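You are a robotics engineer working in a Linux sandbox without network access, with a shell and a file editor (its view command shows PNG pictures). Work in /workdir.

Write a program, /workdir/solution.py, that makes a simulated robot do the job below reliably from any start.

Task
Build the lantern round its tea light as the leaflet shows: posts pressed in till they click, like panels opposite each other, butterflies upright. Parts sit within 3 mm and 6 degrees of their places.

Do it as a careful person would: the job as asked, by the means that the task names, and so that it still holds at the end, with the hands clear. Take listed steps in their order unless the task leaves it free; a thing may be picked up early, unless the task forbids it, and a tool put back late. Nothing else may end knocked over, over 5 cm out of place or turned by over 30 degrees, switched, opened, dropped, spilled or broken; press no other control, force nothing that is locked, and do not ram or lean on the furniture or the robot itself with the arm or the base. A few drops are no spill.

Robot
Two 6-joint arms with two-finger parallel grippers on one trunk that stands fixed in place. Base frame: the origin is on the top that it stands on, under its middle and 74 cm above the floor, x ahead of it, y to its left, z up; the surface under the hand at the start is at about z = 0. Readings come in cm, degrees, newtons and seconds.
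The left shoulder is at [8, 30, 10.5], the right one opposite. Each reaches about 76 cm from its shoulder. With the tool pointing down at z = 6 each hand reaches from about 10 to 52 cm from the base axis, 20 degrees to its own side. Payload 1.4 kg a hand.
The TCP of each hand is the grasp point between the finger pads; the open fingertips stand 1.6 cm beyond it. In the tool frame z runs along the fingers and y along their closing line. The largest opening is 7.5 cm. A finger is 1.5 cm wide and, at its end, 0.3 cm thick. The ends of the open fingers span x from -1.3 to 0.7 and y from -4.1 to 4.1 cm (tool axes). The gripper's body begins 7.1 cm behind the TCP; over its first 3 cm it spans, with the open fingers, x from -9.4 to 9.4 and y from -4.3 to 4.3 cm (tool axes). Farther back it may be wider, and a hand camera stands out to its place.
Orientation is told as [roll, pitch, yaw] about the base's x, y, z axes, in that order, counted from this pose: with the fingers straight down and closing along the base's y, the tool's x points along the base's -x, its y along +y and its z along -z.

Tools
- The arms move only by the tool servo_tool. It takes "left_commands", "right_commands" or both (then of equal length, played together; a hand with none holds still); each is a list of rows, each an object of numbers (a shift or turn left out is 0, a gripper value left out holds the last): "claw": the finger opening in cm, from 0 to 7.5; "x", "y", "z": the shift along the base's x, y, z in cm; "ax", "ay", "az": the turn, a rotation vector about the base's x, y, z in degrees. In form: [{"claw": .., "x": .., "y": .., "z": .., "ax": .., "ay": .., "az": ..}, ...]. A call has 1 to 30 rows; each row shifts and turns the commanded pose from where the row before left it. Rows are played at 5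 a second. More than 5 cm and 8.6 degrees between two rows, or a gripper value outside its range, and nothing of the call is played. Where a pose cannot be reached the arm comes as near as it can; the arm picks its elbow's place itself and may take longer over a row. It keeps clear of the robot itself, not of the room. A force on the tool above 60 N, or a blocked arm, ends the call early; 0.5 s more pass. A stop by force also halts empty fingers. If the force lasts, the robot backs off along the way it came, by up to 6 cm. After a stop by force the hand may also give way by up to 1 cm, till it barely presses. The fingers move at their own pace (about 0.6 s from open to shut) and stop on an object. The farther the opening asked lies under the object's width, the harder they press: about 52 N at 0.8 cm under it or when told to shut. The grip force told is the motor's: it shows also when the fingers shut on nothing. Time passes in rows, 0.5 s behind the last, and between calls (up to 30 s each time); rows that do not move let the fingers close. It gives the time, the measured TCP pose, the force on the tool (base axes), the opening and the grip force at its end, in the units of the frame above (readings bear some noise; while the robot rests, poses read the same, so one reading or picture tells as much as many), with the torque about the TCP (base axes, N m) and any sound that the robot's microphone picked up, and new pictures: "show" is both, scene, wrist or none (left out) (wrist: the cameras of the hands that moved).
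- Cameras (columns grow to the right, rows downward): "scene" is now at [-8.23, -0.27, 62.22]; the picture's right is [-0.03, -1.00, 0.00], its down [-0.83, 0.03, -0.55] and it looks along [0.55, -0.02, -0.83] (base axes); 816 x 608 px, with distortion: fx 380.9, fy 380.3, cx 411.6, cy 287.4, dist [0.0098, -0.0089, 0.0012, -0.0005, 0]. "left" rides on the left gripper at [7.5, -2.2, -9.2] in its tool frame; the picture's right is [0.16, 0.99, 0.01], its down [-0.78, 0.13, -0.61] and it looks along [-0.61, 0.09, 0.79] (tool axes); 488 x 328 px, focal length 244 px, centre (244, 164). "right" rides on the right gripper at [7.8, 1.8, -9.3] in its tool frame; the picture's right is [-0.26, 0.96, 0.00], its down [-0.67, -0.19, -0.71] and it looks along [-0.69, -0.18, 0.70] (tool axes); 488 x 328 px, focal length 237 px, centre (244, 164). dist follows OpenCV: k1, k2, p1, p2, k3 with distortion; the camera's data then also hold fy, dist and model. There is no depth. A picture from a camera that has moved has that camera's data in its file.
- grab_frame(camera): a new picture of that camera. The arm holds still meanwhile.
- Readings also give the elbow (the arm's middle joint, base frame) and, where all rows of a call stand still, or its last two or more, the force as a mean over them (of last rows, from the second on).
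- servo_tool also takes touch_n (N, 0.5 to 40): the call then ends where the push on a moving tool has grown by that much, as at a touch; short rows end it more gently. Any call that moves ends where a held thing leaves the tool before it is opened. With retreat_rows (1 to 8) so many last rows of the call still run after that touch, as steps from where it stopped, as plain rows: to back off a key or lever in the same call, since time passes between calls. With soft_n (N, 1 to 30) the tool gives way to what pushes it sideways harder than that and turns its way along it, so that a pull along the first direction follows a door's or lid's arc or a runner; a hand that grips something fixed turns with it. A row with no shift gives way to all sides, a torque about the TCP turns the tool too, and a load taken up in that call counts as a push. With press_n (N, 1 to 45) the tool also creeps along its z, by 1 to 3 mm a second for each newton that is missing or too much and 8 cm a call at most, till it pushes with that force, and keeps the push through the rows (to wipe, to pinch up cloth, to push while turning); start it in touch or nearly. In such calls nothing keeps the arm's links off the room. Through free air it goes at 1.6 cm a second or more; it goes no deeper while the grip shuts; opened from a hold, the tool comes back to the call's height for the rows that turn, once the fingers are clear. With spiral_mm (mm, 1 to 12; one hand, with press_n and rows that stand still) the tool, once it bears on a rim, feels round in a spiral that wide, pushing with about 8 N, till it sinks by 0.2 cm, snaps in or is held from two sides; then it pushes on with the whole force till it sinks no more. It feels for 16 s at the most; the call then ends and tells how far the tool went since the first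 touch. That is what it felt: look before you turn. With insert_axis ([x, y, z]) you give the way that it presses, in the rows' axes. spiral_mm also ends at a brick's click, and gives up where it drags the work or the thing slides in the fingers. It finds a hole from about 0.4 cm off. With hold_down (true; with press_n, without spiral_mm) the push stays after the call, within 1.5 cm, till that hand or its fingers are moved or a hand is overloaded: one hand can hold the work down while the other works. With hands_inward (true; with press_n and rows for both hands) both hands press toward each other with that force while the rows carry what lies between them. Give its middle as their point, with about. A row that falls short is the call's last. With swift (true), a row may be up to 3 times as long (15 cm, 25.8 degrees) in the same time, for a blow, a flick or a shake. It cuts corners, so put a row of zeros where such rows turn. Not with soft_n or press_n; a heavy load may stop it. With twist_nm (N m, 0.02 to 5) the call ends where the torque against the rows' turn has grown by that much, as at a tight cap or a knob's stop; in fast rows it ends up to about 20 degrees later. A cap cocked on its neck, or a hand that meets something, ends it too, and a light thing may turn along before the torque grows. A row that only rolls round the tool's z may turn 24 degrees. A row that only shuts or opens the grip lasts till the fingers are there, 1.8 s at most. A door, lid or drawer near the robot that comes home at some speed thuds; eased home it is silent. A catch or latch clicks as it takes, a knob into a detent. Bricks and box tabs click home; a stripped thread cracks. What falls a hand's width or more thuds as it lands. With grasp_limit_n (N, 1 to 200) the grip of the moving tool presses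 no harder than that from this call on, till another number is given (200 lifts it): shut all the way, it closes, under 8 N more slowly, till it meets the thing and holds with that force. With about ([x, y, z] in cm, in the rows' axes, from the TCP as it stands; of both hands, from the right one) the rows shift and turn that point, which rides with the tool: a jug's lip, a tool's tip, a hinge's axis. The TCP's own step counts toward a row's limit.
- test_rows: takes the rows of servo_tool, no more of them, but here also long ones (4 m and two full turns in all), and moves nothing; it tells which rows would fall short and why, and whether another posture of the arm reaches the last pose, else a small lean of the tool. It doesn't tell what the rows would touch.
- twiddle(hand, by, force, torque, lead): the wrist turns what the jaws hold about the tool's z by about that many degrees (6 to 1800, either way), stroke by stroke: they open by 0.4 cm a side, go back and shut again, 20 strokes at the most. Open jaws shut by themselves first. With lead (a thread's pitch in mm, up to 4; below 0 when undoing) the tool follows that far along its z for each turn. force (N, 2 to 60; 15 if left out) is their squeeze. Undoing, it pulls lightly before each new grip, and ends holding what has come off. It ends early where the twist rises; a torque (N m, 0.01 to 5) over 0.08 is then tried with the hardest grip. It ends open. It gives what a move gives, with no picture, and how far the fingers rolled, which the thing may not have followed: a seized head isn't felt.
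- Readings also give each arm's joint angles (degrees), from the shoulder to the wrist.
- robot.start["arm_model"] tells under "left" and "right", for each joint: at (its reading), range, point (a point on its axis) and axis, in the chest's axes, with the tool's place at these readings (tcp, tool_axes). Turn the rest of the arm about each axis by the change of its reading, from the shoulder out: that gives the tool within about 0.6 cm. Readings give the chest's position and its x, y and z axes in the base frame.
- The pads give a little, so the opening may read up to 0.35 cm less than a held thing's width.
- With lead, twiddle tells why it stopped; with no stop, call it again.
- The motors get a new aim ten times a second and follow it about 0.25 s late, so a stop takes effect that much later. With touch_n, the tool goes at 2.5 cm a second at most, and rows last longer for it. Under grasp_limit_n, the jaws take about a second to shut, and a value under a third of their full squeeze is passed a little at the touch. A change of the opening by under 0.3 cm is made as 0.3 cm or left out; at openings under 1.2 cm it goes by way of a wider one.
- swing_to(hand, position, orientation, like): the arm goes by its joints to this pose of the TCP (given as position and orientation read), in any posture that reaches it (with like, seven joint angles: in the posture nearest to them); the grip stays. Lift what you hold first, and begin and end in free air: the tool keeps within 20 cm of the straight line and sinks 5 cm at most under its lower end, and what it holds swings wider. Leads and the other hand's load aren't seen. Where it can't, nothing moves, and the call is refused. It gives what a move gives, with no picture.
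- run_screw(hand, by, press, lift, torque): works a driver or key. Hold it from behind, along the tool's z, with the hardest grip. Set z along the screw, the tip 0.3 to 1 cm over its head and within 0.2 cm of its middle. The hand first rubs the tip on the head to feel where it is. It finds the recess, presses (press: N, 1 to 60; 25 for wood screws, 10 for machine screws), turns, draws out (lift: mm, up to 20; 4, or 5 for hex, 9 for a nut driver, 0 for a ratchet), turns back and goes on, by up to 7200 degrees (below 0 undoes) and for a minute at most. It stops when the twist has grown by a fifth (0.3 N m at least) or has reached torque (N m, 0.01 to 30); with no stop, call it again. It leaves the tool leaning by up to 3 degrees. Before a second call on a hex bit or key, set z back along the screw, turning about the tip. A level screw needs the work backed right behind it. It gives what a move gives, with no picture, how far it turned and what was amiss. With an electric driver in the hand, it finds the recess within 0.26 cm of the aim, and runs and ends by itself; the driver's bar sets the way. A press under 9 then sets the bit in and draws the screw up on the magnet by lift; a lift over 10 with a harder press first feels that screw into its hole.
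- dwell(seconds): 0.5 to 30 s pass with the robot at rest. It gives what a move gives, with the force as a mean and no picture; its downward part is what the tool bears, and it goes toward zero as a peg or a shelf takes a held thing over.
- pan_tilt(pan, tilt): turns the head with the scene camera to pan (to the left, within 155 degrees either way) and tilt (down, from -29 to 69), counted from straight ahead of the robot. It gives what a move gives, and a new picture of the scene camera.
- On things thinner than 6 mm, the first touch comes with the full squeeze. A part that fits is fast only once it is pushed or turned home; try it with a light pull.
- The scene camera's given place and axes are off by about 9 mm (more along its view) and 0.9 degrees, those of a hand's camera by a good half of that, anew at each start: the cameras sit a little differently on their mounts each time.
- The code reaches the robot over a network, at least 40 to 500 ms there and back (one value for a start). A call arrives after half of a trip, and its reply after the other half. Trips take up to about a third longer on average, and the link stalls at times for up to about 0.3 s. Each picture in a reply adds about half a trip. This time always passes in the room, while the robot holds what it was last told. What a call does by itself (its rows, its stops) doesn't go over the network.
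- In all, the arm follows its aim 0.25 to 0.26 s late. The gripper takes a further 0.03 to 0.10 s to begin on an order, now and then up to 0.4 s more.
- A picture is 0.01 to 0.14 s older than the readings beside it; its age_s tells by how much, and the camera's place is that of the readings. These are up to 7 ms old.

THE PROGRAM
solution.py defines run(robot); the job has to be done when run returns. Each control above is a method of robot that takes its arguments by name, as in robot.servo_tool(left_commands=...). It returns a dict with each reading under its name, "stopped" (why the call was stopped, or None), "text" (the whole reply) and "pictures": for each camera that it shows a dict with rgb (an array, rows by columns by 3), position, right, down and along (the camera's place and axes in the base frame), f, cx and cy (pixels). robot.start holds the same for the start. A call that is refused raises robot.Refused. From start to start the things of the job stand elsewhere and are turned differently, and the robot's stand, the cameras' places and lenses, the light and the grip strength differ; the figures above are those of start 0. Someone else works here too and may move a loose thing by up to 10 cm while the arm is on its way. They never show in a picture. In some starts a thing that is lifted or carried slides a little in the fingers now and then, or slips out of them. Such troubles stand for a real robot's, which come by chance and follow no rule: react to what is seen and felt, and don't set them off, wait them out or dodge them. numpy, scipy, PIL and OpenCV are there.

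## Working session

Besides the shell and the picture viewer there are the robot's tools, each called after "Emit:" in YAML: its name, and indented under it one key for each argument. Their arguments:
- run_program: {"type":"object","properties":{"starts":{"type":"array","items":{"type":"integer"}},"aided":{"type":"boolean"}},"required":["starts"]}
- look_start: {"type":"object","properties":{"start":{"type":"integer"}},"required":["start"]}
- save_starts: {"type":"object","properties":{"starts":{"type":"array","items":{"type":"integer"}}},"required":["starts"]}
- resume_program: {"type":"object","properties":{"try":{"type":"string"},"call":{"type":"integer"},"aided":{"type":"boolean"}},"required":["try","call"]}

Start 0 reads:
t: 0.0
left_position: [39.81, 29.33, 11.66]
left_orientation: [-0.6, 0.3, 0.2]
left_force: [-0.7, -0.6, 0.2]
left_moment: [-0.01, -0.02, 0.02]
left_opening: 7.5
left_gripper_force: 0.0
left_joint angles: [0.7, 24.9, 0.0, 76.1, 79.3, 89.4, 0.8]
left_elbow: [19.11, 29.81, 34.4]
right_position: [39.82, -29.48, 12.42]
right_orientation: [0.8, 0.6, 0.8]
right_force: [-0.9, 0.2, 0.1]
right_moment: [-0.01, -0.05, 0.01]
right_opening: 7.5
right_gripper_force: 0.1
right_joint angles: [0.5, 25.4, 0.0, 73.6, 81.6, 89.2, -0.3]
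right_elbow: [19.29, -29.89, 34.29]
chest position: [-0.0, -0.03, 10.5]
chest axes: [[1.0, 0.0, 0.0], [0.0, 1.0, 0.0], [0.0, 0.0, 1.0]]
head pan, tilt: [-2.0, 56.4]
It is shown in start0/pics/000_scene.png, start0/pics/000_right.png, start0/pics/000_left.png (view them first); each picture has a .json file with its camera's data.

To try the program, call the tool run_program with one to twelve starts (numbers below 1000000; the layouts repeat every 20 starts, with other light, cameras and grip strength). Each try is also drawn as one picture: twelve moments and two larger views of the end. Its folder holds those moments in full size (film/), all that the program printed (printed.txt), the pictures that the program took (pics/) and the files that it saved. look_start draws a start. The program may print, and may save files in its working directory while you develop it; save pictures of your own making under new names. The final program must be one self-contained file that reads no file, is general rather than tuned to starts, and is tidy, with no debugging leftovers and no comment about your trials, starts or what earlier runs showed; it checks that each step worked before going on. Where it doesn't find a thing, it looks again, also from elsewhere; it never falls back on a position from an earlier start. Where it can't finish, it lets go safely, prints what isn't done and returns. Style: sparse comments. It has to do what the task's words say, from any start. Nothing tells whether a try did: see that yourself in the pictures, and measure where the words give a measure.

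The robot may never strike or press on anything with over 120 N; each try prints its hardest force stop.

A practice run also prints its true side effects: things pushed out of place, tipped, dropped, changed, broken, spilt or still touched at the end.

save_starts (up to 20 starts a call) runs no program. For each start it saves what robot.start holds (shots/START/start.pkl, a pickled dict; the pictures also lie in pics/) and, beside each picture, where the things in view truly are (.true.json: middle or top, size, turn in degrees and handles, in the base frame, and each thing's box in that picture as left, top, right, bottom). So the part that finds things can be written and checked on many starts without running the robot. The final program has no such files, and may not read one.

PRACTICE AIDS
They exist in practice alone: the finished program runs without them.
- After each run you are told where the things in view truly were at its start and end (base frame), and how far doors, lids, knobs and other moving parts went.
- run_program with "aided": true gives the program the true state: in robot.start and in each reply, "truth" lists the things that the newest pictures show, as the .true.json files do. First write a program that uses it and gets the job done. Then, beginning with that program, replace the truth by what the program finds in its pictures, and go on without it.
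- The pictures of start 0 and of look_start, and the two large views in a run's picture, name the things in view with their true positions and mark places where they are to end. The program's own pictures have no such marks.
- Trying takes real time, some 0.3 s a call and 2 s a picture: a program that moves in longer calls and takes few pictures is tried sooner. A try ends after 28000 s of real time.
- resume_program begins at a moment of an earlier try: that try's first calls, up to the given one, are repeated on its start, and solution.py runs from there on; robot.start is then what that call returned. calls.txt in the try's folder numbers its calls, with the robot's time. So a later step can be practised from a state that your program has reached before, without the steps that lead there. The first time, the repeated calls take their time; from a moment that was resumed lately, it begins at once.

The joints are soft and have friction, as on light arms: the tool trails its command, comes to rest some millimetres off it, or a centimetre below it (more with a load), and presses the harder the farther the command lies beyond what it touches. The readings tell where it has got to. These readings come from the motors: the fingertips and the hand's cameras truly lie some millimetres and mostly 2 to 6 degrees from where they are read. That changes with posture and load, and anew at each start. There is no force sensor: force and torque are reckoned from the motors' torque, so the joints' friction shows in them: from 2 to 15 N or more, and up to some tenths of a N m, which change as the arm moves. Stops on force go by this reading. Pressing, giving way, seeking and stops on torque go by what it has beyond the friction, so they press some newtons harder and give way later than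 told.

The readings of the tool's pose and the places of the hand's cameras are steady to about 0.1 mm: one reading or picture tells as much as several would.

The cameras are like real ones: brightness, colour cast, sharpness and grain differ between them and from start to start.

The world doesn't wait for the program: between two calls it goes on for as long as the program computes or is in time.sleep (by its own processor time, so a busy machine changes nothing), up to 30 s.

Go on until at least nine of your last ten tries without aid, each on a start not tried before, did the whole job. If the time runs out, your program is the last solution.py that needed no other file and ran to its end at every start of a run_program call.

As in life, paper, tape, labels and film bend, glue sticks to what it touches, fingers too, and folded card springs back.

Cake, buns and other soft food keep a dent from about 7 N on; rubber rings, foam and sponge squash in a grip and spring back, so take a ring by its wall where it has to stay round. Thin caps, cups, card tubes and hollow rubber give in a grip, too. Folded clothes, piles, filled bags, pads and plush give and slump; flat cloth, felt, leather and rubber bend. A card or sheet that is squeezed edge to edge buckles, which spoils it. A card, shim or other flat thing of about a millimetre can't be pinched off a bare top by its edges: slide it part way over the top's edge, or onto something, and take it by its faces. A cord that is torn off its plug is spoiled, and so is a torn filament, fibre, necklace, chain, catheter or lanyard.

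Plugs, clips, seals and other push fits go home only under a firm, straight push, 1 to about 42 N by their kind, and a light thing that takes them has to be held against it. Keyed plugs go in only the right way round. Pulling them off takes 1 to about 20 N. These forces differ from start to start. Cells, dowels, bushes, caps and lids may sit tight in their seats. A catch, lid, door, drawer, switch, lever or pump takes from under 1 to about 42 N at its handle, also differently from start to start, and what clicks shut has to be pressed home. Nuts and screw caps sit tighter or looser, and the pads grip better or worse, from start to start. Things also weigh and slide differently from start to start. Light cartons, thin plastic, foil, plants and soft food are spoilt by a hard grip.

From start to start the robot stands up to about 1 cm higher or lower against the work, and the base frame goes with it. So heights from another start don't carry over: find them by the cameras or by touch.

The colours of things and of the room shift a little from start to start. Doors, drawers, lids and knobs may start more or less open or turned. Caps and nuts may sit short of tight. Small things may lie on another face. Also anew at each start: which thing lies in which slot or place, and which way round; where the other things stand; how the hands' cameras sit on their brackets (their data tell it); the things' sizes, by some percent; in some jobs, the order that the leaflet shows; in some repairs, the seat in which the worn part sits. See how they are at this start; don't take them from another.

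```bash
cd /workdir; ls -laR . | head -50; cat start0/pics/*.json; nproc; python3 -V
```

```text
.:
total 16
drwxr-xr-x  4 agent agent 4096 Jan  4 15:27 .
drwxr-xr-x 22 root  root  4096 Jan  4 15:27 ..
drwxr-xr-x  2 agent agent 4096 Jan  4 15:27 pics
drwxr-xr-x  3 agent agent 4096 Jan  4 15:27 start0

./pics:
total 8
drwxr-xr-x 2 agent agent 4096 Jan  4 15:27 .
drwxr-xr-x 4 agent agent 4096 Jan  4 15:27 ..

./start0:
total 12
drwxr-xr-x 3 agent agent 4096 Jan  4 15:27 .
drwxr-xr-x 4 agent agent 4096 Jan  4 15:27 ..
drwxr-xr-x 2 agent agent 4096 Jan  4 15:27 pics

./start0/pics:
total 1196
drwxr-xr-x 2 agent agent   4096 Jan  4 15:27 .
drwxr-xr-x 3 agent agent   4096 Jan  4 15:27 ..
-rw-r--r-- 1 agent agent    196 Jan  1  1970 000_left.json
-rw-r--r-- 1 agent agent 206610 Jan  1  1970 000_left.png
-rw-r--r-- 1 agent agent    195 Jan  1  1970 000_right.json
-rw-r--r-- 1 agent agent 216358 Jan  1  1970 000_right.png
-rw-r--r-- 1 agent agent    274 Jan  1  1970 000_scene.json
-rw-r--r-- 1 agent agent 777219 Jan  1  1970 000_scene.png
{"position": [32.37, 27.29, 20.86], "right": [-0.1642, 0.9862, -0.0196], "down": [0.7807, 0.1422, 0.6085], "along": [0.6029, 0.0846, -0.7934], "f": 244.4, "cx": 244.0, "cy": 164.0, "age_s": 0.036}{"position": [31.94, -28.0, 21.96], "right": [0.2495, 0.9683, 0.0141], "down": [0.6856, -0.1869, 0.7036], "along": [0.6839, -0.1659, -0.7105], "f": 237.0, "cx": 244.0, "cy": 164.0, "age_s": 0.02}{"position": [-8.23, -0.27, 62.22], "right": [-0.0349, -0.9994, 0.0], "down": [-0.8325, 0.0291, -0.5533], "along": [0.5529, -0.0193, -0.833], "f": 380.9, "cx": 411.6, "cy": 287.4, "fy": 380.3, "dist": [0.0098, -0.0089, 0.0012, -0.0005, 0], "model": "radial", "age_s": 0.028}2
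Python 3.13.15
```

View /workdir/start0/pics/000_scene.png

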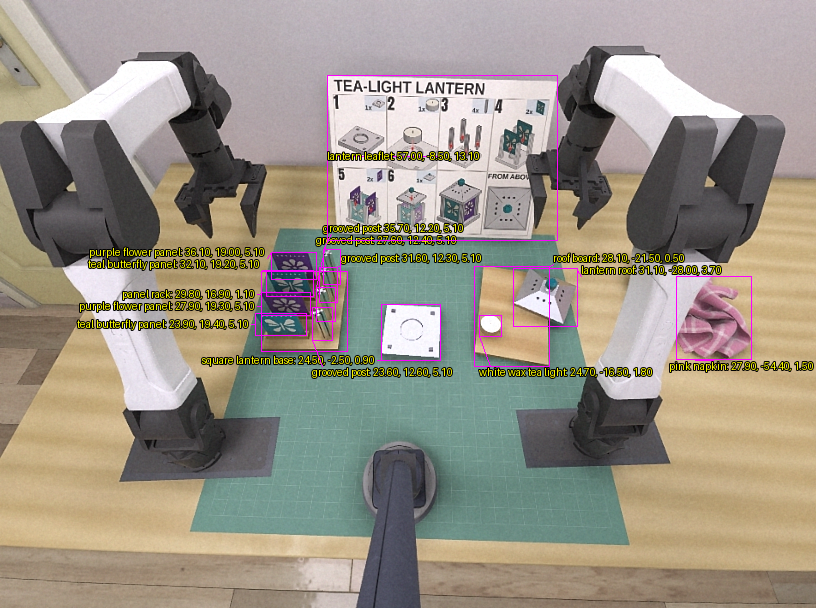

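View /workdir/start0/pics/000_right.png

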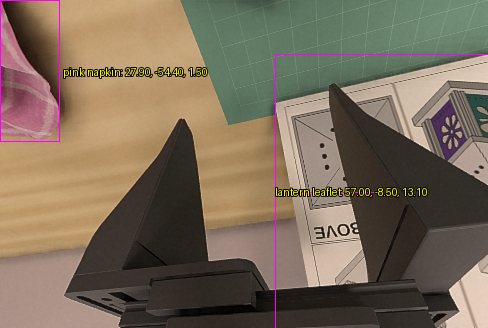

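View /workdir/start0/pics/000_left.png

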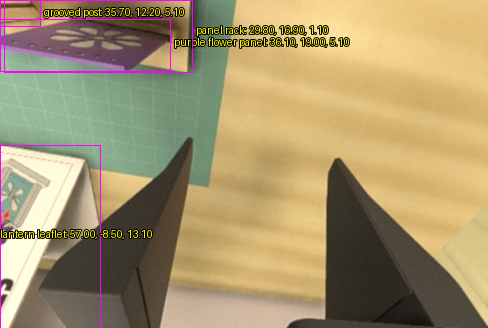

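Emit:
save_starts:
  starts: [0,1,2,3,4,5,6,7,8,9,10,11,12,13,14,15,16,17,18,19]

```text
shots/0: start.pkl, pics/000_scene.true.json, pics/000_right.true.json, pics/000_left.true.json
shots/1: start.pkl, pics/000_scene.true.json, pics/000_right.true.json, pics/000_left.true.json
shots/2: start.pkl, pics/000_scene.true.json, pics/000_right.true.json, pics/000_left.true.json
shots/3: start.pkl, pics/000_scene.true.json, pics/000_right.true.json, pics/000_left.true.json
shots/4: start.pkl, pics/000_scene.true.json, pics/000_right.true.json, pics/000_left.true.json
shots/5: start.pkl, pics/000_scene.true.json, pics/000_right.true.json, pics/000_left.true.json
shots/6: start.pkl, pics/000_scene.true.json, pics/000_right.true.json, pics/000_left.true.json
shots/7: start.pkl, pics/000_scene.true.json, pics/000_right.true.json, pics/000_left.true.json
shots/8: start.pkl, pics/000_scene.true.json, pics/000_right.true.json, pics/000_left.true.json
shots/9: start.pkl, pics/000_scene.true.json, pics/000_right.true.json, pics/000_left.true.json
shots/10: start.pkl, pics/000_scene.true.json, pics/000_right.true.json, pics/000_left.true.json
shots/11: start.pkl, pics/000_scene.true.json, pics/000_right.true.json, pics/000_left.true.json
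shots/12: start.pkl, pics/000_scene.true.json, pics/000_right.true.json, pics/000_left.true.json
shots/13: start.pkl, pics/000_scene.true.json, pics/000_right.true.json, pics/000_left.true.json
shots/14: start.pkl, pics/000_scene.true.json, pics/000_right.true.json, pics/000_left.true.json
shots/15: start.pkl, pics/000_scene.true.json, pics/000_right.true.json, pics/000_left.true.json
shots/16: start.pkl, pics/000_scene.true.json, pics/000_right.true.json, pics/000_left.true.json
shots/17: start.pkl, pics/000_scene.true.json, pics/000_right.true.json, pics/000_left.true.json
start 18: the simulator could not run this start; take another
shots/19: start.pkl, pics/000_scene.true.json, pics/000_right.true.json, pics/000_left.true.json
```

Emit:
look_start:
  start: 1

```text
t: 0.0
left_position: [39.69, 29.42, 11.81]
left_orientation: [-0.8, 0.1, 0.5]
left_force: [-0.7, 0.2, -0.7]
left_moment: [0.0, 0.02, 0.01]
left_opening: 7.5
left_gripper_force: 0.0
left_joint angles: [0.5, 24.5, 0.0, 76.3, 79.3, 89.2, 0.9]
left_elbow: [18.97, 29.89, 34.5]
right_position: [39.7, -29.39, 12.51]
right_orientation: [0.7, 0.7, -0.2]
right_force: [-0.2, 0.0, -0.1]
right_moment: [0.04, -0.02, -0.02]
right_opening: 7.5
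right_gripper_force: 0.0
right_joint angles: [0.6, 25.2, 0.0, 73.7, 81.7, 89.3, 0.7]
right_elbow: [19.29, -29.89, 34.39]
chest position: [-0.01, -0.0, 10.48]
chest axes: [[1.0, 0.0, 0.0], [0.0, 1.0, 0.0], [0.0, 0.0, 1.0]]
head pan, tilt: [1.4, 59.3]
pictures: runs/002_start1/pics/000_scene.png, runs/002_start1/pics/000_right.png, runs/002_start1/pics/000_left.png
```

```bash
cd /workdir; ls; ls shots/0 shots/0/pics; cat shots/0/pics/000_scene.true.json; python3 -c "
import pickle
d=pickle.load(open('shots/0/start.pkl','rb'))
for k,v in d.items():
    if k=='pictures':
        for c,p in v.items(): print(c,{a:(b if a!='rgb' else b.shape) for a,b in p.items()})
    else: print(k,repr(v))
"; pip list 2>/dev/null
```

```text
pics
runs
shots
start0
shots/0:
pics
start.pkl

shots/0/pics:
000_left.json
000_left.png
000_left.true.json
000_right.json
000_right.png
000_right.true.json
000_scene.json
000_scene.png
000_scene.true.json
{"time_s": 0.0, "things": [{"name": "square lantern base", "centre": [24.5, -2.5, 0.9], "size": [9.9, 9.9, 1.9], "yaw": -96.0, "tilt": 0, "foot_top_z": [0.0, 1.9], "box": [381, 304, 440, 360]}, {"name": "teal butterfly panel", "centre": [23.9, 19.4, 5.1], "size": [6.6, 0.2, 8.2], "yaw": -92.0, "tilt": 0, "foot_top_z": [1.0, 9.2], "box": [255, 313, 306, 335]}, {"name": "purple flower panel", "centre": [27.9, 19.3, 5.1], "size": [6.6, 0.2, 8.2], "yaw": -92.0, "tilt": 0, "foot_top_z": [1.0, 9.2], "box": [261, 292, 310, 315]}, {"name": "teal butterfly panel", "centre": [32.1, 19.2, 5.1], "size": [6.6, 0.2, 8.2], "yaw": -92.0, "tilt": 3, "foot_top_z": [1.0, 9.2], "box": [266, 270, 313, 296]}, {"name": "purple flower panel", "centre": [36.1, 19.0, 5.1], "size": [6.6, 0.2, 8.2], "yaw": -92.0, "tilt": 3, "foot_top_z": [1.0, 9.2], "box": [271, 252, 316, 279]},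 {"name": "white wax tea light", "centre": [24.7, -16.5, 1.8], "size": [3.6, 3.6, 1.5], "yaw": 24.0, "tilt": 0, "foot_top_z": [1.0, 2.5], "box": [479, 315, 501, 336]}, {"name": "lantern roof", "centre": [31.1, -28.0, 3.7], "size": [9.3, 9.3, 5.3], "yaw": -120.0, "tilt": 0, "foot_top_z": [1.0, 6.4], "box": [513, 268, 577, 326]}, {"name": "grooved post", "centre": [23.6, 12.6, 5.1], "size": [1.3, 1.3, 9.5], "yaw": 153.0, "tilt": 0, "foot_top_z": [0.4, 9.9], "box": [312, 307, 332, 340]}, {"name": "grooved post", "centre": [27.6, 12.4, 5.1], "size": [1.3, 1.3, 9.5], "yaw": 121.0, "tilt": 0, "foot_top_z": [0.4, 9.9], "box": [316, 287, 335, 321]}, {"name": "grooved post", "centre": [31.6, 12.3, 5.1], "size": [1.3, 1.3, 9.5], "yaw": -52.0, "tilt": 0, "foot_top_z": [0.4, 9.9], "box": [319, 267, 337, 302]}, {"name": "grooved post", "centre": [35.7, 12.2, 5.1], "size": [1.3, 1.3, 9.5], "yaw": -61.0, "tilt": 0, "foot_top_z": [0.4, 9.9], "box": [323, 249, 340, 284]}, {"name": "roof board", "centre": [28.1, -21.5, 0.5], "size": [12.7, 19.3, 1.1], "yaw": -102.0, "tilt": 0, "foot_top_z": [0.0, 1.0], "box": [474, 266, 549, 366]}, {"name": "panel rack", "centre": [29.8, 16.9, 1.1], "size": [13.4, 16.8, 2.2], "yaw": -92.0, "tilt": 0, "foot_top_z": [0.0, 2.2], "box": [261, 271, 347, 351]}, {"name": "lantern leaflet", "centre": [57.0, -8.5, 13.1], "size": [41.7, 19.1, 26.3], "yaw": -94.0, "tilt": 0, "foot_top_z": [0.0, 26.3], "box": [327, 75, 557, 240]}, {"name": "pink napkin", "centre": [27.9, -54.4, 1.5], "corners": [[18.9, -59.9, 1.0], [38.3, -63.8, 0.0], [40.2, -49.8, 1.4], [25.0, -43.2, 0.0]], "top_z": 5.9, "own_corners": [[23.9, -57.2, 0.0], [19.1, -50.8, 0.0], [25.0, -43.2, 0.0], [38.3, -63.8, 0.0]], "lies_open": 0.32, "box": [676, 276, 751, 359]}]}stopped None
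text 't: 0.0\nleft_position: [39.81, 29.33, 11.66]\nleft_orientation: [-0.6, 0.3, 0.2]\nleft_force: [-0.7, -0.6, 0.2]\nleft_moment: [-0.01, -0.02, 0.02]\nleft_opening: 7.5\nleft_gripper_force: 0.0\nleft_joint angles: [0.7, 24.9, 0.0, 76.1, 79.3, 89.4, 0.8]\nleft_elbow: [19.11, 29.81, 34.4]\nright_position: [39.82, -29.48, 12.42]\nright_orientation: [0.8, 0.6, 0.8]\nright_force: [-0.9, 0.2, 0.1]\nright_moment: [-0.01, -0.05, 0.01]\nright_opening: 7.5\nright_gripper_force: 0.1\nright_joint angles: [0.5, 25.4, 0.0, 73.6, 81.6, 89.2, -0.3]\nright_elbow: [19.29, -29.89, 34.29]\nchest position: [-0.0, -0.03, 10.5]\nchest axes: [[1.0, 0.0, 0.0], [0.0, 1.0, 0.0], [0.0, 0.0, 1.0]]\nhead pan, tilt: [-2.0, 56.4]'
t 0.0
left_position [39.81, 29.33, 11.66]
left_orientation [-0.6, 0.3, 0.2]
left_force [-0.7, -0.6, 0.2]
left_moment [-0.01, -0.02, 0.02]
left_opening 7.5
left_gripper_force 0.0
left_joint angles [0.7, 24.9, 0.0, 76.1, 79.3, 89.4, 0.8]
left_elbow [19.11, 29.81, 34.4]
right_position [39.82, -29.48, 12.42]
right_orientation [0.8, 0.6, 0.8]
right_force [-0.9, 0.2, 0.1]
right_moment [-0.01, -0.05, 0.01]
right_opening 7.5
right_gripper_force 0.1
right_joint angles [0.5, 25.4, 0.0, 73.6, 81.6, 89.2, -0.3]
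right_elbow [19.29, -29.89, 34.29]
chest position [-0.0, -0.03, 10.5]
chest axes [[1.0, 0.0, 0.0], [0.0, 1.0, 0.0], [0.0, 0.0, 1.0]]
head pan, tilt [-2.0, 56.4]
scene {'position': array([-8.23, -0.27, 62.22]), 'right': array([-0.0349, -0.9994,  0.    ]), 'down': array([-0.8325,  0.0291, -0.5533]), 'along': array([ 0.5529, -0.0193, -0.833 ]), 'f': 380.9, 'cx': 411.6, 'cy': 287.4, 'fy': 380.3, 'dist': array([ 0.0098, -0.0089,  0.0012, -0.0005,  0.    ]), 'model': 'radial', 'age_s': 0.028, 'rgb': (608, 816, 3)}
right {'position': array([ 31.94, -28.  ,  21.96]), 'right': array([0.2495, 0.9683, 0.0141]), 'down': array([ 0.6856, -0.1869,  0.7036]), 'along': array([ 0.6839, -0.1659, -0.7105]), 'f': 237.0, 'cx': 244.0, 'cy': 164.0, 'age_s': 0.02, 'rgb': (328, 488, 3)}
left {'position': array([32.37, 27.29, 20.86]), 'right': array([-0.1642,  0.9862, -0.0196]), 'down': array([0.7807, 0.1422, 0.6085]), 'along': array([ 0.6029,  0.0846, -0.7934]), 'f': 244.4, 'cx': 244.0, 'cy': 164.0, 'age_s': 0.036, 'rgb': (328, 488, 3)}
arm_model {'left': {'at': [0.69, 24.91, 0.0, 76.09, 79.26, 89.36, 0.85], 'range': [[-148.0, 173.0], [-88.0, 118.0], [0.0, 0.0], [2.0, 175.0], [-88.0, 88.0], [2.0, 178.0], [-118.0, 118.0]], 'point': [[6.0, 30.0, -4.09], [8.0, 29.97, 0.0], [8.0, 29.97, 0.0], [19.12, 29.84, 23.95], [44.31, 29.53, 25.16], [48.23, 29.49, 17.74], [44.26, 29.5, 14.23]], 'axis': [[0.0, 0.0, -1.0], [0.0121, 0.9999, 0.0], [0.0, 0.0, 0.0], [0.0121, 0.9999, 0.0], [0.0121, 0.9999, 0.0], [0.9999, -0.0121, -0.0045], [0.0047, 0.0111, 0.9999]], 'slides': [False, False, False, False, False, False, False], 'tcp': [39.8, 29.34, 1.15], 'tool_axes': [[-1.0, -0.0026, 0.0047], [-0.0027, 0.9999, -0.0111], [-0.0047, -0.0111, -0.9999]]}, 'right': {'at': [0.52, 25.44, 0.0, 73.59, 81.58, 89.2, -0.28], 'range':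 [[-148.0, 173.0], [-88.0, 118.0], [0.0, 0.0], [2.0, 175.0], [-88.0, 88.0], [2.0, 178.0], [-118.0, 118.0]], 'point': [[6.0, -30.0, -4.09], [8.0, -29.98, 0.0], [8.0, -29.98, 0.0], [19.34, -29.88, 23.84], [44.48, -29.65, 25.92], [48.35, -29.61, 18.48], [44.36, -29.6, 15.0]], 'axis': [[0.0, 0.0, 1.0], [-0.0091, 1.0, 0.0], [0.0, 0.0, 0.0], [-0.0091, 1.0, 0.0], [-0.0091, 1.0, 0.0], [-0.9999, -0.0091, 0.0106], [-0.0108, 0.0138, -0.9998]], 'slides': [False, False, False, False, False, False, False], 'tcp': [39.82, -29.48, 1.94], 'tool_axes': [[-0.9998, -0.0139, 0.0106], [-0.0138, 0.9998, 0.014], [-0.0108, 0.0138, -0.9998]]}}
```

View /workdir/runs/002_start1/pics/000_scene.png

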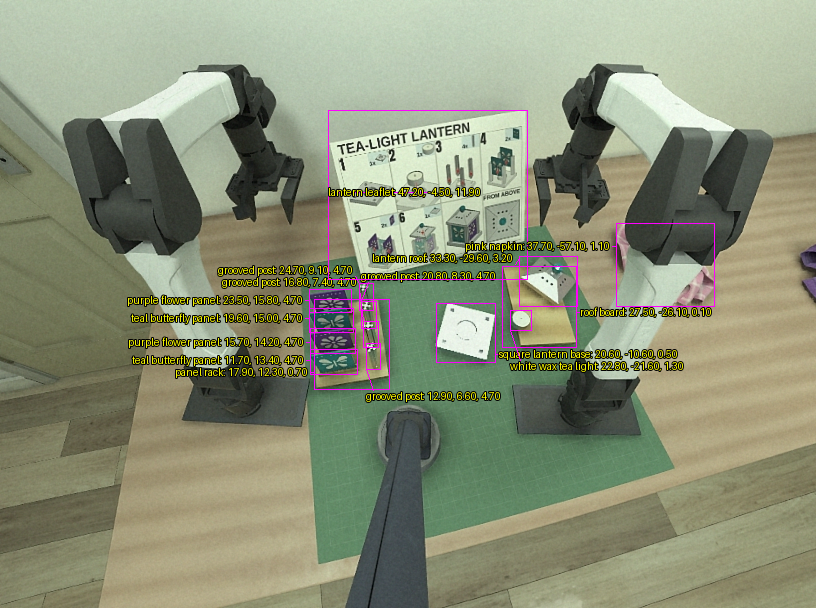

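```bash
cd /workdir; mkdir -p v; cat > survey.py <<'E'
import pickle,json,glob,numpy as np,cv2,os
S=[s for s in range(20) if os.path.exists(f'shots/{s}/start.pkl')]
ims=[]
for s in S:
    d=pickle.load(open(f'shots/{s}/start.pkl','rb'))
    T=json.load(open(f'shots/{s}/pics/000_scene.true.json'))['things']
    print('==',s,d['pictures']['scene']['position'],d['head pan, tilt'],d['pictures']['scene']['f'],d['left_position'],d['right_position'])
    for t in T:
        print('   ',t['name'],t['centre'],t.get('size'),t.get('yaw'),t.get('tilt'),t.get('foot_top_z'))
    im=d['pictures']['scene']['rgb'][60:460,160:660,::-1].copy()
    cv2.putText(im,str(s),(5,25),0,1,(0,0,255),2)
    ims.append(im)
while len(ims)%4: ims.append(ims[0]*0)
G=np.vstack([np.hstack(ims[i:i+4]) for i in range(0,len(ims),4)])
cv2.imwrite('v/all_a.png',G[:1200]);cv2.imwrite('v/all_b.png',G[1200:])
d=pickle.load(open(f'shots/0/start.pkl','rb'))
im=d['pictures']['scene']['rgb'][...,::-1]
cv2.imwrite('v/leaf.png',cv2.resize(im[70:245,320:565],None,fx=6,fy=6,interpolation=cv2.INTER_CUBIC))
cv2.imwrite('v/parts.png',cv2.resize(im[235:375,245:590],None,fx=5,fy=5,interpolation=cv2.INTER_CUBIC))
E
python3 survey.py | grep -v -e napkin | awk '/==/{n++} n<=4 || /==|base|rack|roof|leaflet|tea light/' | cut -c1-150
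```

```text
== 0 [-8.23 -0.27 62.22] [-2.0, 56.4] 380.9 [39.81, 29.33, 11.66] [39.82, -29.48, 12.42]
    square lantern base [24.5, -2.5, 0.9] [9.9, 9.9, 1.9] -96.0 0 [0.0, 1.9]
    teal butterfly panel [23.9, 19.4, 5.1] [6.6, 0.2, 8.2] -92.0 0 [1.0, 9.2]
    purple flower panel [27.9, 19.3, 5.1] [6.6, 0.2, 8.2] -92.0 0 [1.0, 9.2]
    teal butterfly panel [32.1, 19.2, 5.1] [6.6, 0.2, 8.2] -92.0 3 [1.0, 9.2]
    purple flower panel [36.1, 19.0, 5.1] [6.6, 0.2, 8.2] -92.0 3 [1.0, 9.2]
    white wax tea light [24.7, -16.5, 1.8] [3.6, 3.6, 1.5] 24.0 0 [1.0, 2.5]
    lantern roof [31.1, -28.0, 3.7] [9.3, 9.3, 5.3] -120.0 0 [1.0, 6.4]
    grooved post [23.6, 12.6, 5.1] [1.3, 1.3, 9.5] 153.0 0 [0.4, 9.9]
    grooved post [27.6, 12.4, 5.1] [1.3, 1.3, 9.5] 121.0 0 [0.4, 9.9]
    grooved post [31.6, 12.3, 5.1] [1.3, 1.3, 9.5] -52.0 0 [0.4, 9.9]
    grooved post [35.7, 12.2, 5.1] [1.3, 1.3, 9.5] -61.0 0 [0.4, 9.9]
    roof board [28.1, -21.5, 0.5] [12.7, 19.3, 1.1] -102.0 0 [0.0, 1.0]
    panel rack [29.8, 16.9, 1.1] [13.4, 16.8, 2.2] -92.0 0 [0.0, 2.2]
    lantern leaflet [57.0, -8.5, 13.1] [41.7, 19.1, 26.3] -94.0 0 [0.0, 26.3]
== 1 [-8.6   0.18 61.84] [1.4, 59.3] 338.5 [39.69, 29.42, 11.81] [39.7, -29.39, 12.51]
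    square lantern base [20.6, -10.6, 0.5] [9.9, 9.9, 1.9] -15.0 0 [-0.5, 1.5]
    teal butterfly panel [11.7, 13.4, 4.7] [6.6, 0.2, 8.2] -78.0 3 [0.6, 8.8]
    purple flower panel [15.7, 14.2, 4.7] [6.6, 0.2, 8.2] -78.0 3 [0.6, 8.8]
    teal butterfly panel [19.6, 15.0, 4.7] [6.6, 0.2, 8.2] -78.0 3 [0.6, 8.8]
    purple flower panel [23.5, 15.8, 4.7] [6.6, 0.2, 8.2] -78.0 3 [0.6, 8.8]
    white wax tea light [22.8, -21.6, 1.3] [3.6, 3.6, 1.5] 20.0 0 [0.6, 2.1]
    lantern roof [33.3, -29.6, 3.2] [9.4, 9.4, 5.3] -41.0 10 [-0.4, 6.8]
    grooved post [12.9, 6.6, 4.7] [1.3, 1.3, 9.5] -64.0 0 [-0.1, 9.5]
    grooved post [16.8, 7.4, 4.7] [1.3, 1.3, 9.5] 140.0 0 [-0.1, 9.5]
    grooved post [20.8, 8.3, 4.7] [1.3, 1.3, 9.5] -144.0 0 [-0.1, 9.5]
    grooved post [24.7, 9.1, 4.7] [1.3, 1.3, 9.5] 130.0 0 [-0.1, 9.5]
    roof board [27.5, -26.1, 0.1] [11.2, 18.6, 1.1] -85.0 0 [-0.5, 0.6]
    lantern leaflet [47.2, -4.5, 11.9] [39.2, 18.0, 24.7] -72.0 0 [-0.5, 24.3]
    panel rack [17.9, 12.3, 0.7] [13.4, 16.8, 2.2] -78.0 0 [-0.5, 1.8]
== 2 [-7.25  0.51 63.47] [3.3, 47.8] 426.1 [39.8, 29.37, 11.7] [39.79, -29.39, 12.5]
    square lantern base [28.0, -1.0, 0.9] [9.8, 9.8, 1.9] 39.0 0 [-0.1, 1.8]
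    teal butterfly panel [27.4, 18.2, 5.0] [6.5, 0.2, 8.1] -91.0 3 [1.0, 9.0]
    purple flower panel [23.3, 18.3, 5.0] [6.5, 0.2, 8.1] -91.0 0 [1.0, 9.0]
    teal butterfly panel [31.2, 18.1, 5.0] [6.5, 0.2, 8.1] -91.0 0 [1.0, 9.0]
    purple flower panel [35.1, 18.0, 5.0] [6.5, 0.2, 8.1] -91.0 0 [1.0, 9.0]
    white wax tea light [25.4, -19.1, 1.7] [3.6, 3.6, 1.5] 39.0 0 [1.0, 2.4]
    lantern roof [37.3, -16.7, 3.3] [9.2, 9.2, 5.3] 100.0 7 [-0.1, 6.6]
    grooved post [23.1, 11.5, 5.0] [1.3, 1.3, 9.4] -94.0 0 [0.3, 9.7]
    grooved post [27.1, 11.4, 5.0] [1.3, 1.3, 9.4] -59.0 0 [0.3, 9.7]
    grooved post [31.0, 11.3, 5.0] [1.3, 1.3, 9.4] -107.0 0 [0.3, 9.7]
    grooved post [35.0, 11.2, 5.0] [1.3, 1.3, 9.4] -66.0 0 [0.3, 9.7]
    roof board [29.5, -22.5, 0.4] [11.2, 19.1, 1.0] -87.0 0 [-0.1, 1.0]
    panel rack [29.1, 15.9, 1.0] [13.1, 16.5, 2.2] -91.0 0 [-0.1, 2.1]
    lantern leaflet [52.9, 6.1, 12.6] [40.3, 18.5, 25.4] -88.0 0 [-0.1, 25.3]
== 3 [-7.64 -1.86 63.18] [-12.5, 49.7] 326.7 [39.72, 29.41, 11.67] [39.79, -29.38, 12.45]
    square lantern base [22.8, -1.1, 0.4] [10.0, 10.0, 1.9] 16.0 0 [-0.6, 1.3]
    teal butterfly panel [18.6, 18.3, 4.6] [6.6, 0.2, 8.3] -78.0 3 [0.5, 8.8]
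    purple flower panel [22.6, 19.1, 4.6] [6.6, 0.2, 8.3] -78.0 3 [0.5, 8.8]
    teal butterfly panel [26.5, 19.9, 4.6] [6.6, 0.2, 8.3] -78.0 3 [0.5, 8.8]
    purple flower panel [30.5, 20.7, 4.6] [6.6, 0.2, 8.3] -78.0 3 [0.5, 8.8]
    white wax tea light [38.5, -26.0, 1.2] [3.7, 3.7, 1.5] 57.0 0 [0.4, 1.9]
    lantern roof [35.7, -16.4, 3.1] [9.4, 9.4, 5.4] 5.0 0 [0.4, 5.8]
    grooved post [19.8, 11.4, 4.6] [1.3, 1.3, 9.6] -148.0 0 [-0.2, 9.4]
    grooved post [23.7, 12.3, 4.6] [1.3, 1.3, 9.6] -155.0 0 [-0.2, 9.4]
    grooved post [27.7, 13.1, 4.6] [1.3, 1.3, 9.6] 179.0 0 [-0.2, 9.4]
    grooved post [31.7, 13.9, 4.6] [1.3, 1.3, 9.6] 11.0 0 [-0.2, 9.4]
    roof board [31.8, -22.4, -0.1] [12.9, 19.8, 1.0] -80.0 0 [-0.6, 0.4]
    panel rack [24.8, 17.2, 0.5] [13.5, 16.9, 2.2] -78.0 0 [-0.6, 1.6]
    lantern leaflet [56.1, -4.5, 12.3] [41.0, 18.8, 25.9] -82.0 0 [-0.6, 25.3]
== 4 [-9.46  1.24 61.17] [10.7, 64.7] 437.9 [39.68, 29.42, 11.7] [39.76, -29.4, 12.45]
    square lantern base [25.4, 0.4, 0.1] [10.0, 10.0, 1.9] 99.0 0 [-0.9, 1.1]
    white wax tea light [21.9, -18.1, 1.0] [3.6, 3.6, 1.5] 58.0 0 [0.2, 1.7]
    lantern roof [33.6, -14.8, 2.6] [9.4, 9.4, 5.4] 121.0 7 [-0.9, 6.1]
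    panel rack [32.5, 16.0, 0.3] [13.4, 16.9, 2.2] -113.0 0 [-0.9, 1.4]
    roof board [26.7, -20.3, -0.3] [12.2, 17.9, 1.1] -91.0 0 [-0.9, 0.2]
    lantern leaflet [55.0, -4.3, 12.1] [40.9, 18.8, 25.8] -104.0 0 [-0.9, 25.0]
== 5 [-8.46 -1.37 62.11] [-10.3, 57.3] 390.6 [39.78, 29.32, 11.87] [39.71, -29.46, 12.58]
    square lantern base [20.5, -12.8, 0.3] [9.6, 9.6, 1.9] 77.0 0 [-0.6, 1.3]
    white wax tea light [14.5, -29.9, 1.3] [3.5, 3.5, 1.4] -19.0 0 [0.6, 2.1]
    lantern roof [26.3, -34.0, 3.2] [9.1, 9.1, 5.2] 91.0 0 [0.6, 5.8]
    roof board [22.1, -29.5, 0.0] [12.7, 18.8, 1.2] -97.0 0 [-0.6, 0.6]
    lantern leaflet [51.9, -9.6, 12.6] [41.8, 19.2, 26.4] -95.0 0 [-0.6, 25.8]
    panel rack [27.5, 9.7, 0.5] [13.0, 16.3, 2.1] -99.0 0 [-0.6, 1.6]
== 6 [-8.81 -0.37 61.64] [-2.9, 60.8] 429.1 [39.58, 29.4, 11.87] [30.51, -29.48, 12.65]
    square lantern base [22.6, -3.8, 0.0] [9.6, 9.6, 1.9] -51.0 0 [-0.9, 1.0]
    white wax tea light [15.8, -15.4, 0.9] [3.5, 3.5, 1.4] 29.0 0 [0.2, 1.6]
    lantern roof [25.7, -18.8, 2.7] [9.1, 9.1, 5.2] 25.0 0 [0.2, 5.3]
    roof board [22.7, -18.8, -0.4] [11.1, 19.3, 1.0] -87.0 0 [-0.9, 0.2]
    lantern leaflet [48.2, -16.4, 11.8] [40.2, 18.4, 25.4] -97.0 0 [-0.9, 24.5]
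    panel rack [27.8, 12.7, 0.2] [13.0, 16.3, 2.1] -103.0 0 [-0.9, 1.3]
== 7 [-7.18 -1.13 63.69] [-7.3, 46.4] 339.2 [39.83, 29.45, 11.88] [39.78, -29.4, 12.54]
    square lantern base [30.5, -13.5, 0.6] [9.7, 9.7, 1.9] 11.0 0 [-0.3, 1.5]
    white wax tea light [23.4, -27.6, 1.4] [3.5, 3.5, 1.5] -126.0 0 [0.7, 2.2]
    lantern roof [34.0, -30.5, 3.3] [9.1, 9.1, 5.2] -141.0 0 [0.7, 5.9]
    roof board [29.0, -29.6, 0.2] [12.4, 19.7, 1.0] -99.0 0 [-0.3, 0.7]
    lantern leaflet [58.2, -15.1, 12.1] [39.3, 18.0, 24.9] -92.0 0 [-0.3, 24.5]
    panel rack [33.4, 6.0, 0.8] [13.1, 16.4, 2.2] -114.0 0 [-0.3, 1.8]
== 8 [-8.63 -2.46 61.87] [-18.5, 57.5] 441.2 [39.7, 29.36, 11.76] [39.82, -29.4, 12.55]
    square lantern base [17.4, -9.8, 0.8] [10.1, 10.1, 1.9] -177.0 0 [-0.2, 1.7]
    white wax tea light [15.3, -32.4, 1.7] [3.7, 3.7, 1.5] 102.0 0 [1.0, 2.5]
    lantern roof [31.1, -30.9, 3.4] [9.5, 9.5, 5.4] -90.0 8 [-0.2, 6.9]
    roof board [22.0, -27.7, 0.4] [12.6, 18.0, 1.2] -92.0 0 [-0.2, 1.0]
    panel rack [22.2, 9.9, 0.9] [13.6, 17.1, 2.3] -103.0 0 [-0.2, 2.1]
    lantern leaflet [44.4, 0.3, 12.7] [40.7, 18.7, 25.7] -90.0 0 [-0.2, 25.5]
== 9 [-8.37 -0.82 62.12] [-6.2, 57.2] 416.8 [39.67, 29.36, 11.73] [39.71, -29.49, 12.46]
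    square lantern base [26.3, -6.1, 0.4] [10.4, 10.4, 2.0] -13.0 0 [-0.6, 1.4]
    white wax tea light [27.1, -25.8, 1.4] [3.8, 3.8, 1.6] 37.0 0 [0.6, 2.1]
    lantern roof [35.6, -21.8, 3.4] [9.8, 9.8, 5.6] -171.0 0 [0.6, 6.2]
    roof board [30.0, -22.5, 0.0] [12.5, 18.8, 1.2] -91.0 0 [-0.6, 0.6]
    panel rack [32.9, 11.9, 0.5] [14.0, 17.6, 2.3] -107.0 0 [-0.6, 1.7]
    lantern leaflet [55.1, 4.9, 11.9] [39.5, 18.1, 24.9] -89.0 0 [-0.6, 24.3]
== 10 [-8.45 -1.01 62.05] [-7.6, 57.6] 379.3 [39.71, 29.38, 12.02] [39.79, -29.38, 12.57]
    square lantern base [29.3, 1.1, 0.4] [9.6, 9.6, 1.9] 151.0 0 [-0.6, 1.3]
    white wax tea light [20.4, -18.6, 1.2] [3.5, 3.5, 1.4] 54.0 0 [0.5, 1.9]
    lantern roof [34.2, -23.1, 2.9] [9.1, 9.1, 5.2] -94.0 8 [-0.5, 6.3]
    panel rack [31.1, 20.4, 0.5] [13.0, 16.3, 2.1] -101.0 0 [-0.6, 1.6]
    roof board [28.0, -18.6, 0.0] [12.6, 19.5, 1.0] -90.0 0 [-0.6, 0.5]
    lantern leaflet [53.4, 2.2, 11.8] [39.1, 17.9, 24.7] -87.0 0 [-0.6, 24.1]
== 11 [-8.77 -0.66 61.71] [-5.2, 60.3] 432.1 [39.78, 29.37, 12.37] [39.93, -29.31, 12.65]
    square lantern base [29.4, -3.9, 0.9] [10.1, 10.1, 2.0] -25.0 0 [-0.1, 1.9]
    white wax tea light [22.4, -32.1, 1.7] [3.7, 3.7, 1.5] 43.0 0 [1.0, 2.5]
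    lantern roof [32.9, -26.4, 3.7] [9.6, 9.6, 5.5] -142.0 0 [1.0, 6.4]
    roof board [27.2, -25.2, 0.5] [13.0, 18.0, 1.1] -67.0 0 [-0.1, 1.0]
    panel rack [18.8, 13.4, 1.1] [13.7, 17.2, 2.3] -80.0 0 [-0.1, 2.2]
    lantern leaflet [48.6, 0.1, 12.8] [40.7, 18.7, 25.7] -69.0 0 [-0.1, 25.7]
== 12 [-9.34 -2.45 61.56] [-20.2, 61.5] 390.7 [39.68, 29.37, 10.69] [39.81, -29.38, 12.45]
    square lantern base [27.0, -9.3, 0.6] [10.1, 10.1, 1.9] 72.0 0 [-0.3, 1.6]
    white wax tea light [27.7, -22.5, 1.6] [3.7, 3.7, 1.5] 101.0 0 [0.8, 2.4]
    lantern roof [38.4, -30.1, 3.6] [9.5, 9.5, 5.5] 89.0 0 [0.8, 6.3]
    roof board [33.7, -25.3, 0.3] [12.2, 19.1, 1.2] -76.0 0 [-0.3, 0.8]
    panel rack [30.1, 7.6, 0.8] [13.6, 17.1, 2.3] -95.0 0 [-0.3, 1.9]
    lantern leaflet [57.7, -5.7, 12.2] [39.7, 18.2, 25.1] -72.0 0 [-0.3, 24.7]
== 13 [-9.22  1.32 61.38] [11.0, 63.0] 377.4 [39.71, 29.49, 12.06] [39.64, -29.38, 12.56]
    square lantern base [27.4, -2.8, 0.6] [9.7, 9.7, 1.9] -76.0 0 [-0.4, 1.5]
    white wax tea light [33.3, -20.4, 1.5] [3.6, 3.6, 1.5] -48.0 0 [0.7, 2.2]
    lantern roof [43.1, -14.7, 3.4] [9.2, 9.2, 5.2] 4.0 0 [0.7, 6.0]
    roof board [36.9, -16.8, 0.2] [11.8, 18.5, 1.1] -78.0 0 [-0.4, 0.7]
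    panel rack [27.3, 21.5, 0.7] [13.1, 16.4, 2.2] -67.0 0 [-0.4, 1.8]
    lantern leaflet [58.9, 0.4, 12.3] [40.1, 18.4, 25.3] -77.0 0 [-0.4, 24.9]
== 14 [-8.39 -0.46 62.07] [-3.5, 57.5] 448.1 [39.71, 29.34, 11.72] [39.8, -29.47, 12.5]
    square lantern base [28.0, -4.9, 0.0] [10.0, 10.0, 1.9] 11.0 0 [-1.0, 0.9]
    white wax tea light [28.0, -17.4, 1.0] [3.6, 3.6, 1.5] 94.0 0 [0.2, 1.7]
    lantern roof [38.7, -16.1, 2.6] [9.4, 9.4, 5.4] -49.0 9 [-1.0, 6.1]
    roof board [31.8, -21.3, -0.4] [12.3, 18.1, 1.2] -95.0 0 [-1.0, 0.2]
    panel rack [22.8, 10.6, 0.1] [13.4, 16.9, 2.2] -75.0 0 [-1.0, 1.2]
    lantern leaflet [54.5, -1.2, 11.7] [40.2, 18.4, 25.4] -83.0 0 [-1.0, 24.4]
== 15 [-9.46 -3.23 61.74] [-26.3, 60.1] 350.2 [39.77, 29.41, 11.7] [39.84, -29.37, 12.42]
    square lantern base [28.2, -2.7, 0.3] [9.9, 9.9, 1.9] -92.0 0 [-0.6, 1.3]
    white wax tea light [19.9, -21.6, 1.2] [3.6, 3.6, 1.5] 4.0 0 [0.4, 1.9]
    lantern roof [22.2, -33.3, 2.8] [9.3, 9.3, 5.3] 17.0 7 [-0.6, 6.2]
    roof board [26.7, -25.4, -0.1] [11.6, 17.7, 1.1] -87.0 0 [-0.6, 0.4]
    lantern leaflet [50.1, -9.0, 12.5] [41.7, 19.1, 26.4] -86.0 0 [-0.6, 25.7]
    panel rack [24.1, 11.5, 0.5] [13.3, 16.7, 2.2] -78.0 0 [-0.6, 1.6]
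== 16 [-8.57 -0.55 61.9 ] [-4.2, 58.8] 333.6 [39.72, 29.41, 12.92] [39.8, -29.44, 12.68]
    square lantern base [31.3, -6.5, 0.2] [9.9, 9.9, 1.9] 41.0 0 [-0.7, 1.2]
    white wax tea light [25.6, -20.9, 1.1] [3.6, 3.6, 1.5] 43.0 0 [0.4, 1.9]
    lantern roof [33.0, -25.8, 3.0] [9.3, 9.3, 5.3] 83.0 0 [0.4, 5.7]
    roof board [29.6, -24.2, -0.2] [12.2, 19.0, 1.1] -102.0 0 [-0.7, 0.4]
    lantern leaflet [52.5, -14.4, 12.2] [41.1, 18.8, 25.9] -97.0 0 [-0.7, 25.2]
    panel rack [32.5, 14.9, 0.4] [13.3, 16.7, 2.2] -88.0 0 [-0.7, 1.5]
== 17 [-8.59 -0.48 61.86] [-3.7, 59.1] 470.9 [39.72, 29.34, 11.76] [39.74, -29.42, 12.48]
    square lantern base [24.5, -0.2, 0.4] [10.3, 10.3, 2.0] -120.0 0 [-0.6, 1.3]
    white wax tea light [25.7, -25.0, 1.2] [3.8, 3.8, 1.5] 179.0 0 [0.4, 2.0]
    lantern roof [21.3, -17.8, 3.2] [9.7, 9.7, 5.5] 84.0 0 [0.4, 6.0]
    panel rack [29.9, 18.1, 0.5] [13.9, 17.4, 2.3] -93.0 0 [-0.6, 1.7]
    roof board [22.0, -19.3, -0.1] [12.5, 18.5, 1.1] -94.0 0 [-0.6, 0.4]
    lantern leaflet [54.3, -7.8, 11.8] [39.5, 18.1, 24.9] -105.0 0 [-0.6, 24.3]
== 19 [-8.45 -1.66 62.18] [-12.4, 56.7] 445.4 [39.75, 29.37, 12.64] [38.68, -21.99, 13.15]
    square lantern base [25.6, -2.0, 0.1] [9.7, 9.7, 1.9] 131.0 0 [-0.8, 1.1]
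    white wax tea light [18.2, -26.8, 1.0] [3.6, 3.6, 1.5] 145.0 0 [0.3, 1.7]
    lantern roof [28.8, -24.0, 2.9] [9.2, 9.2, 5.2] 83.0 0 [0.3, 5.5]
    lantern leaflet [48.8, -8.6, 12.3] [41.5, 19.0, 26.2] -94.0 0 [-0.8, 25.4]
    roof board [25.5, -23.7, -0.3] [11.5, 17.9, 1.1] -97.0 0 [-0.8, 0.3]
    panel rack [28.1, 13.7, 0.3] [13.1, 16.5, 2.2] -104.0 0 [-0.8, 1.4]
```

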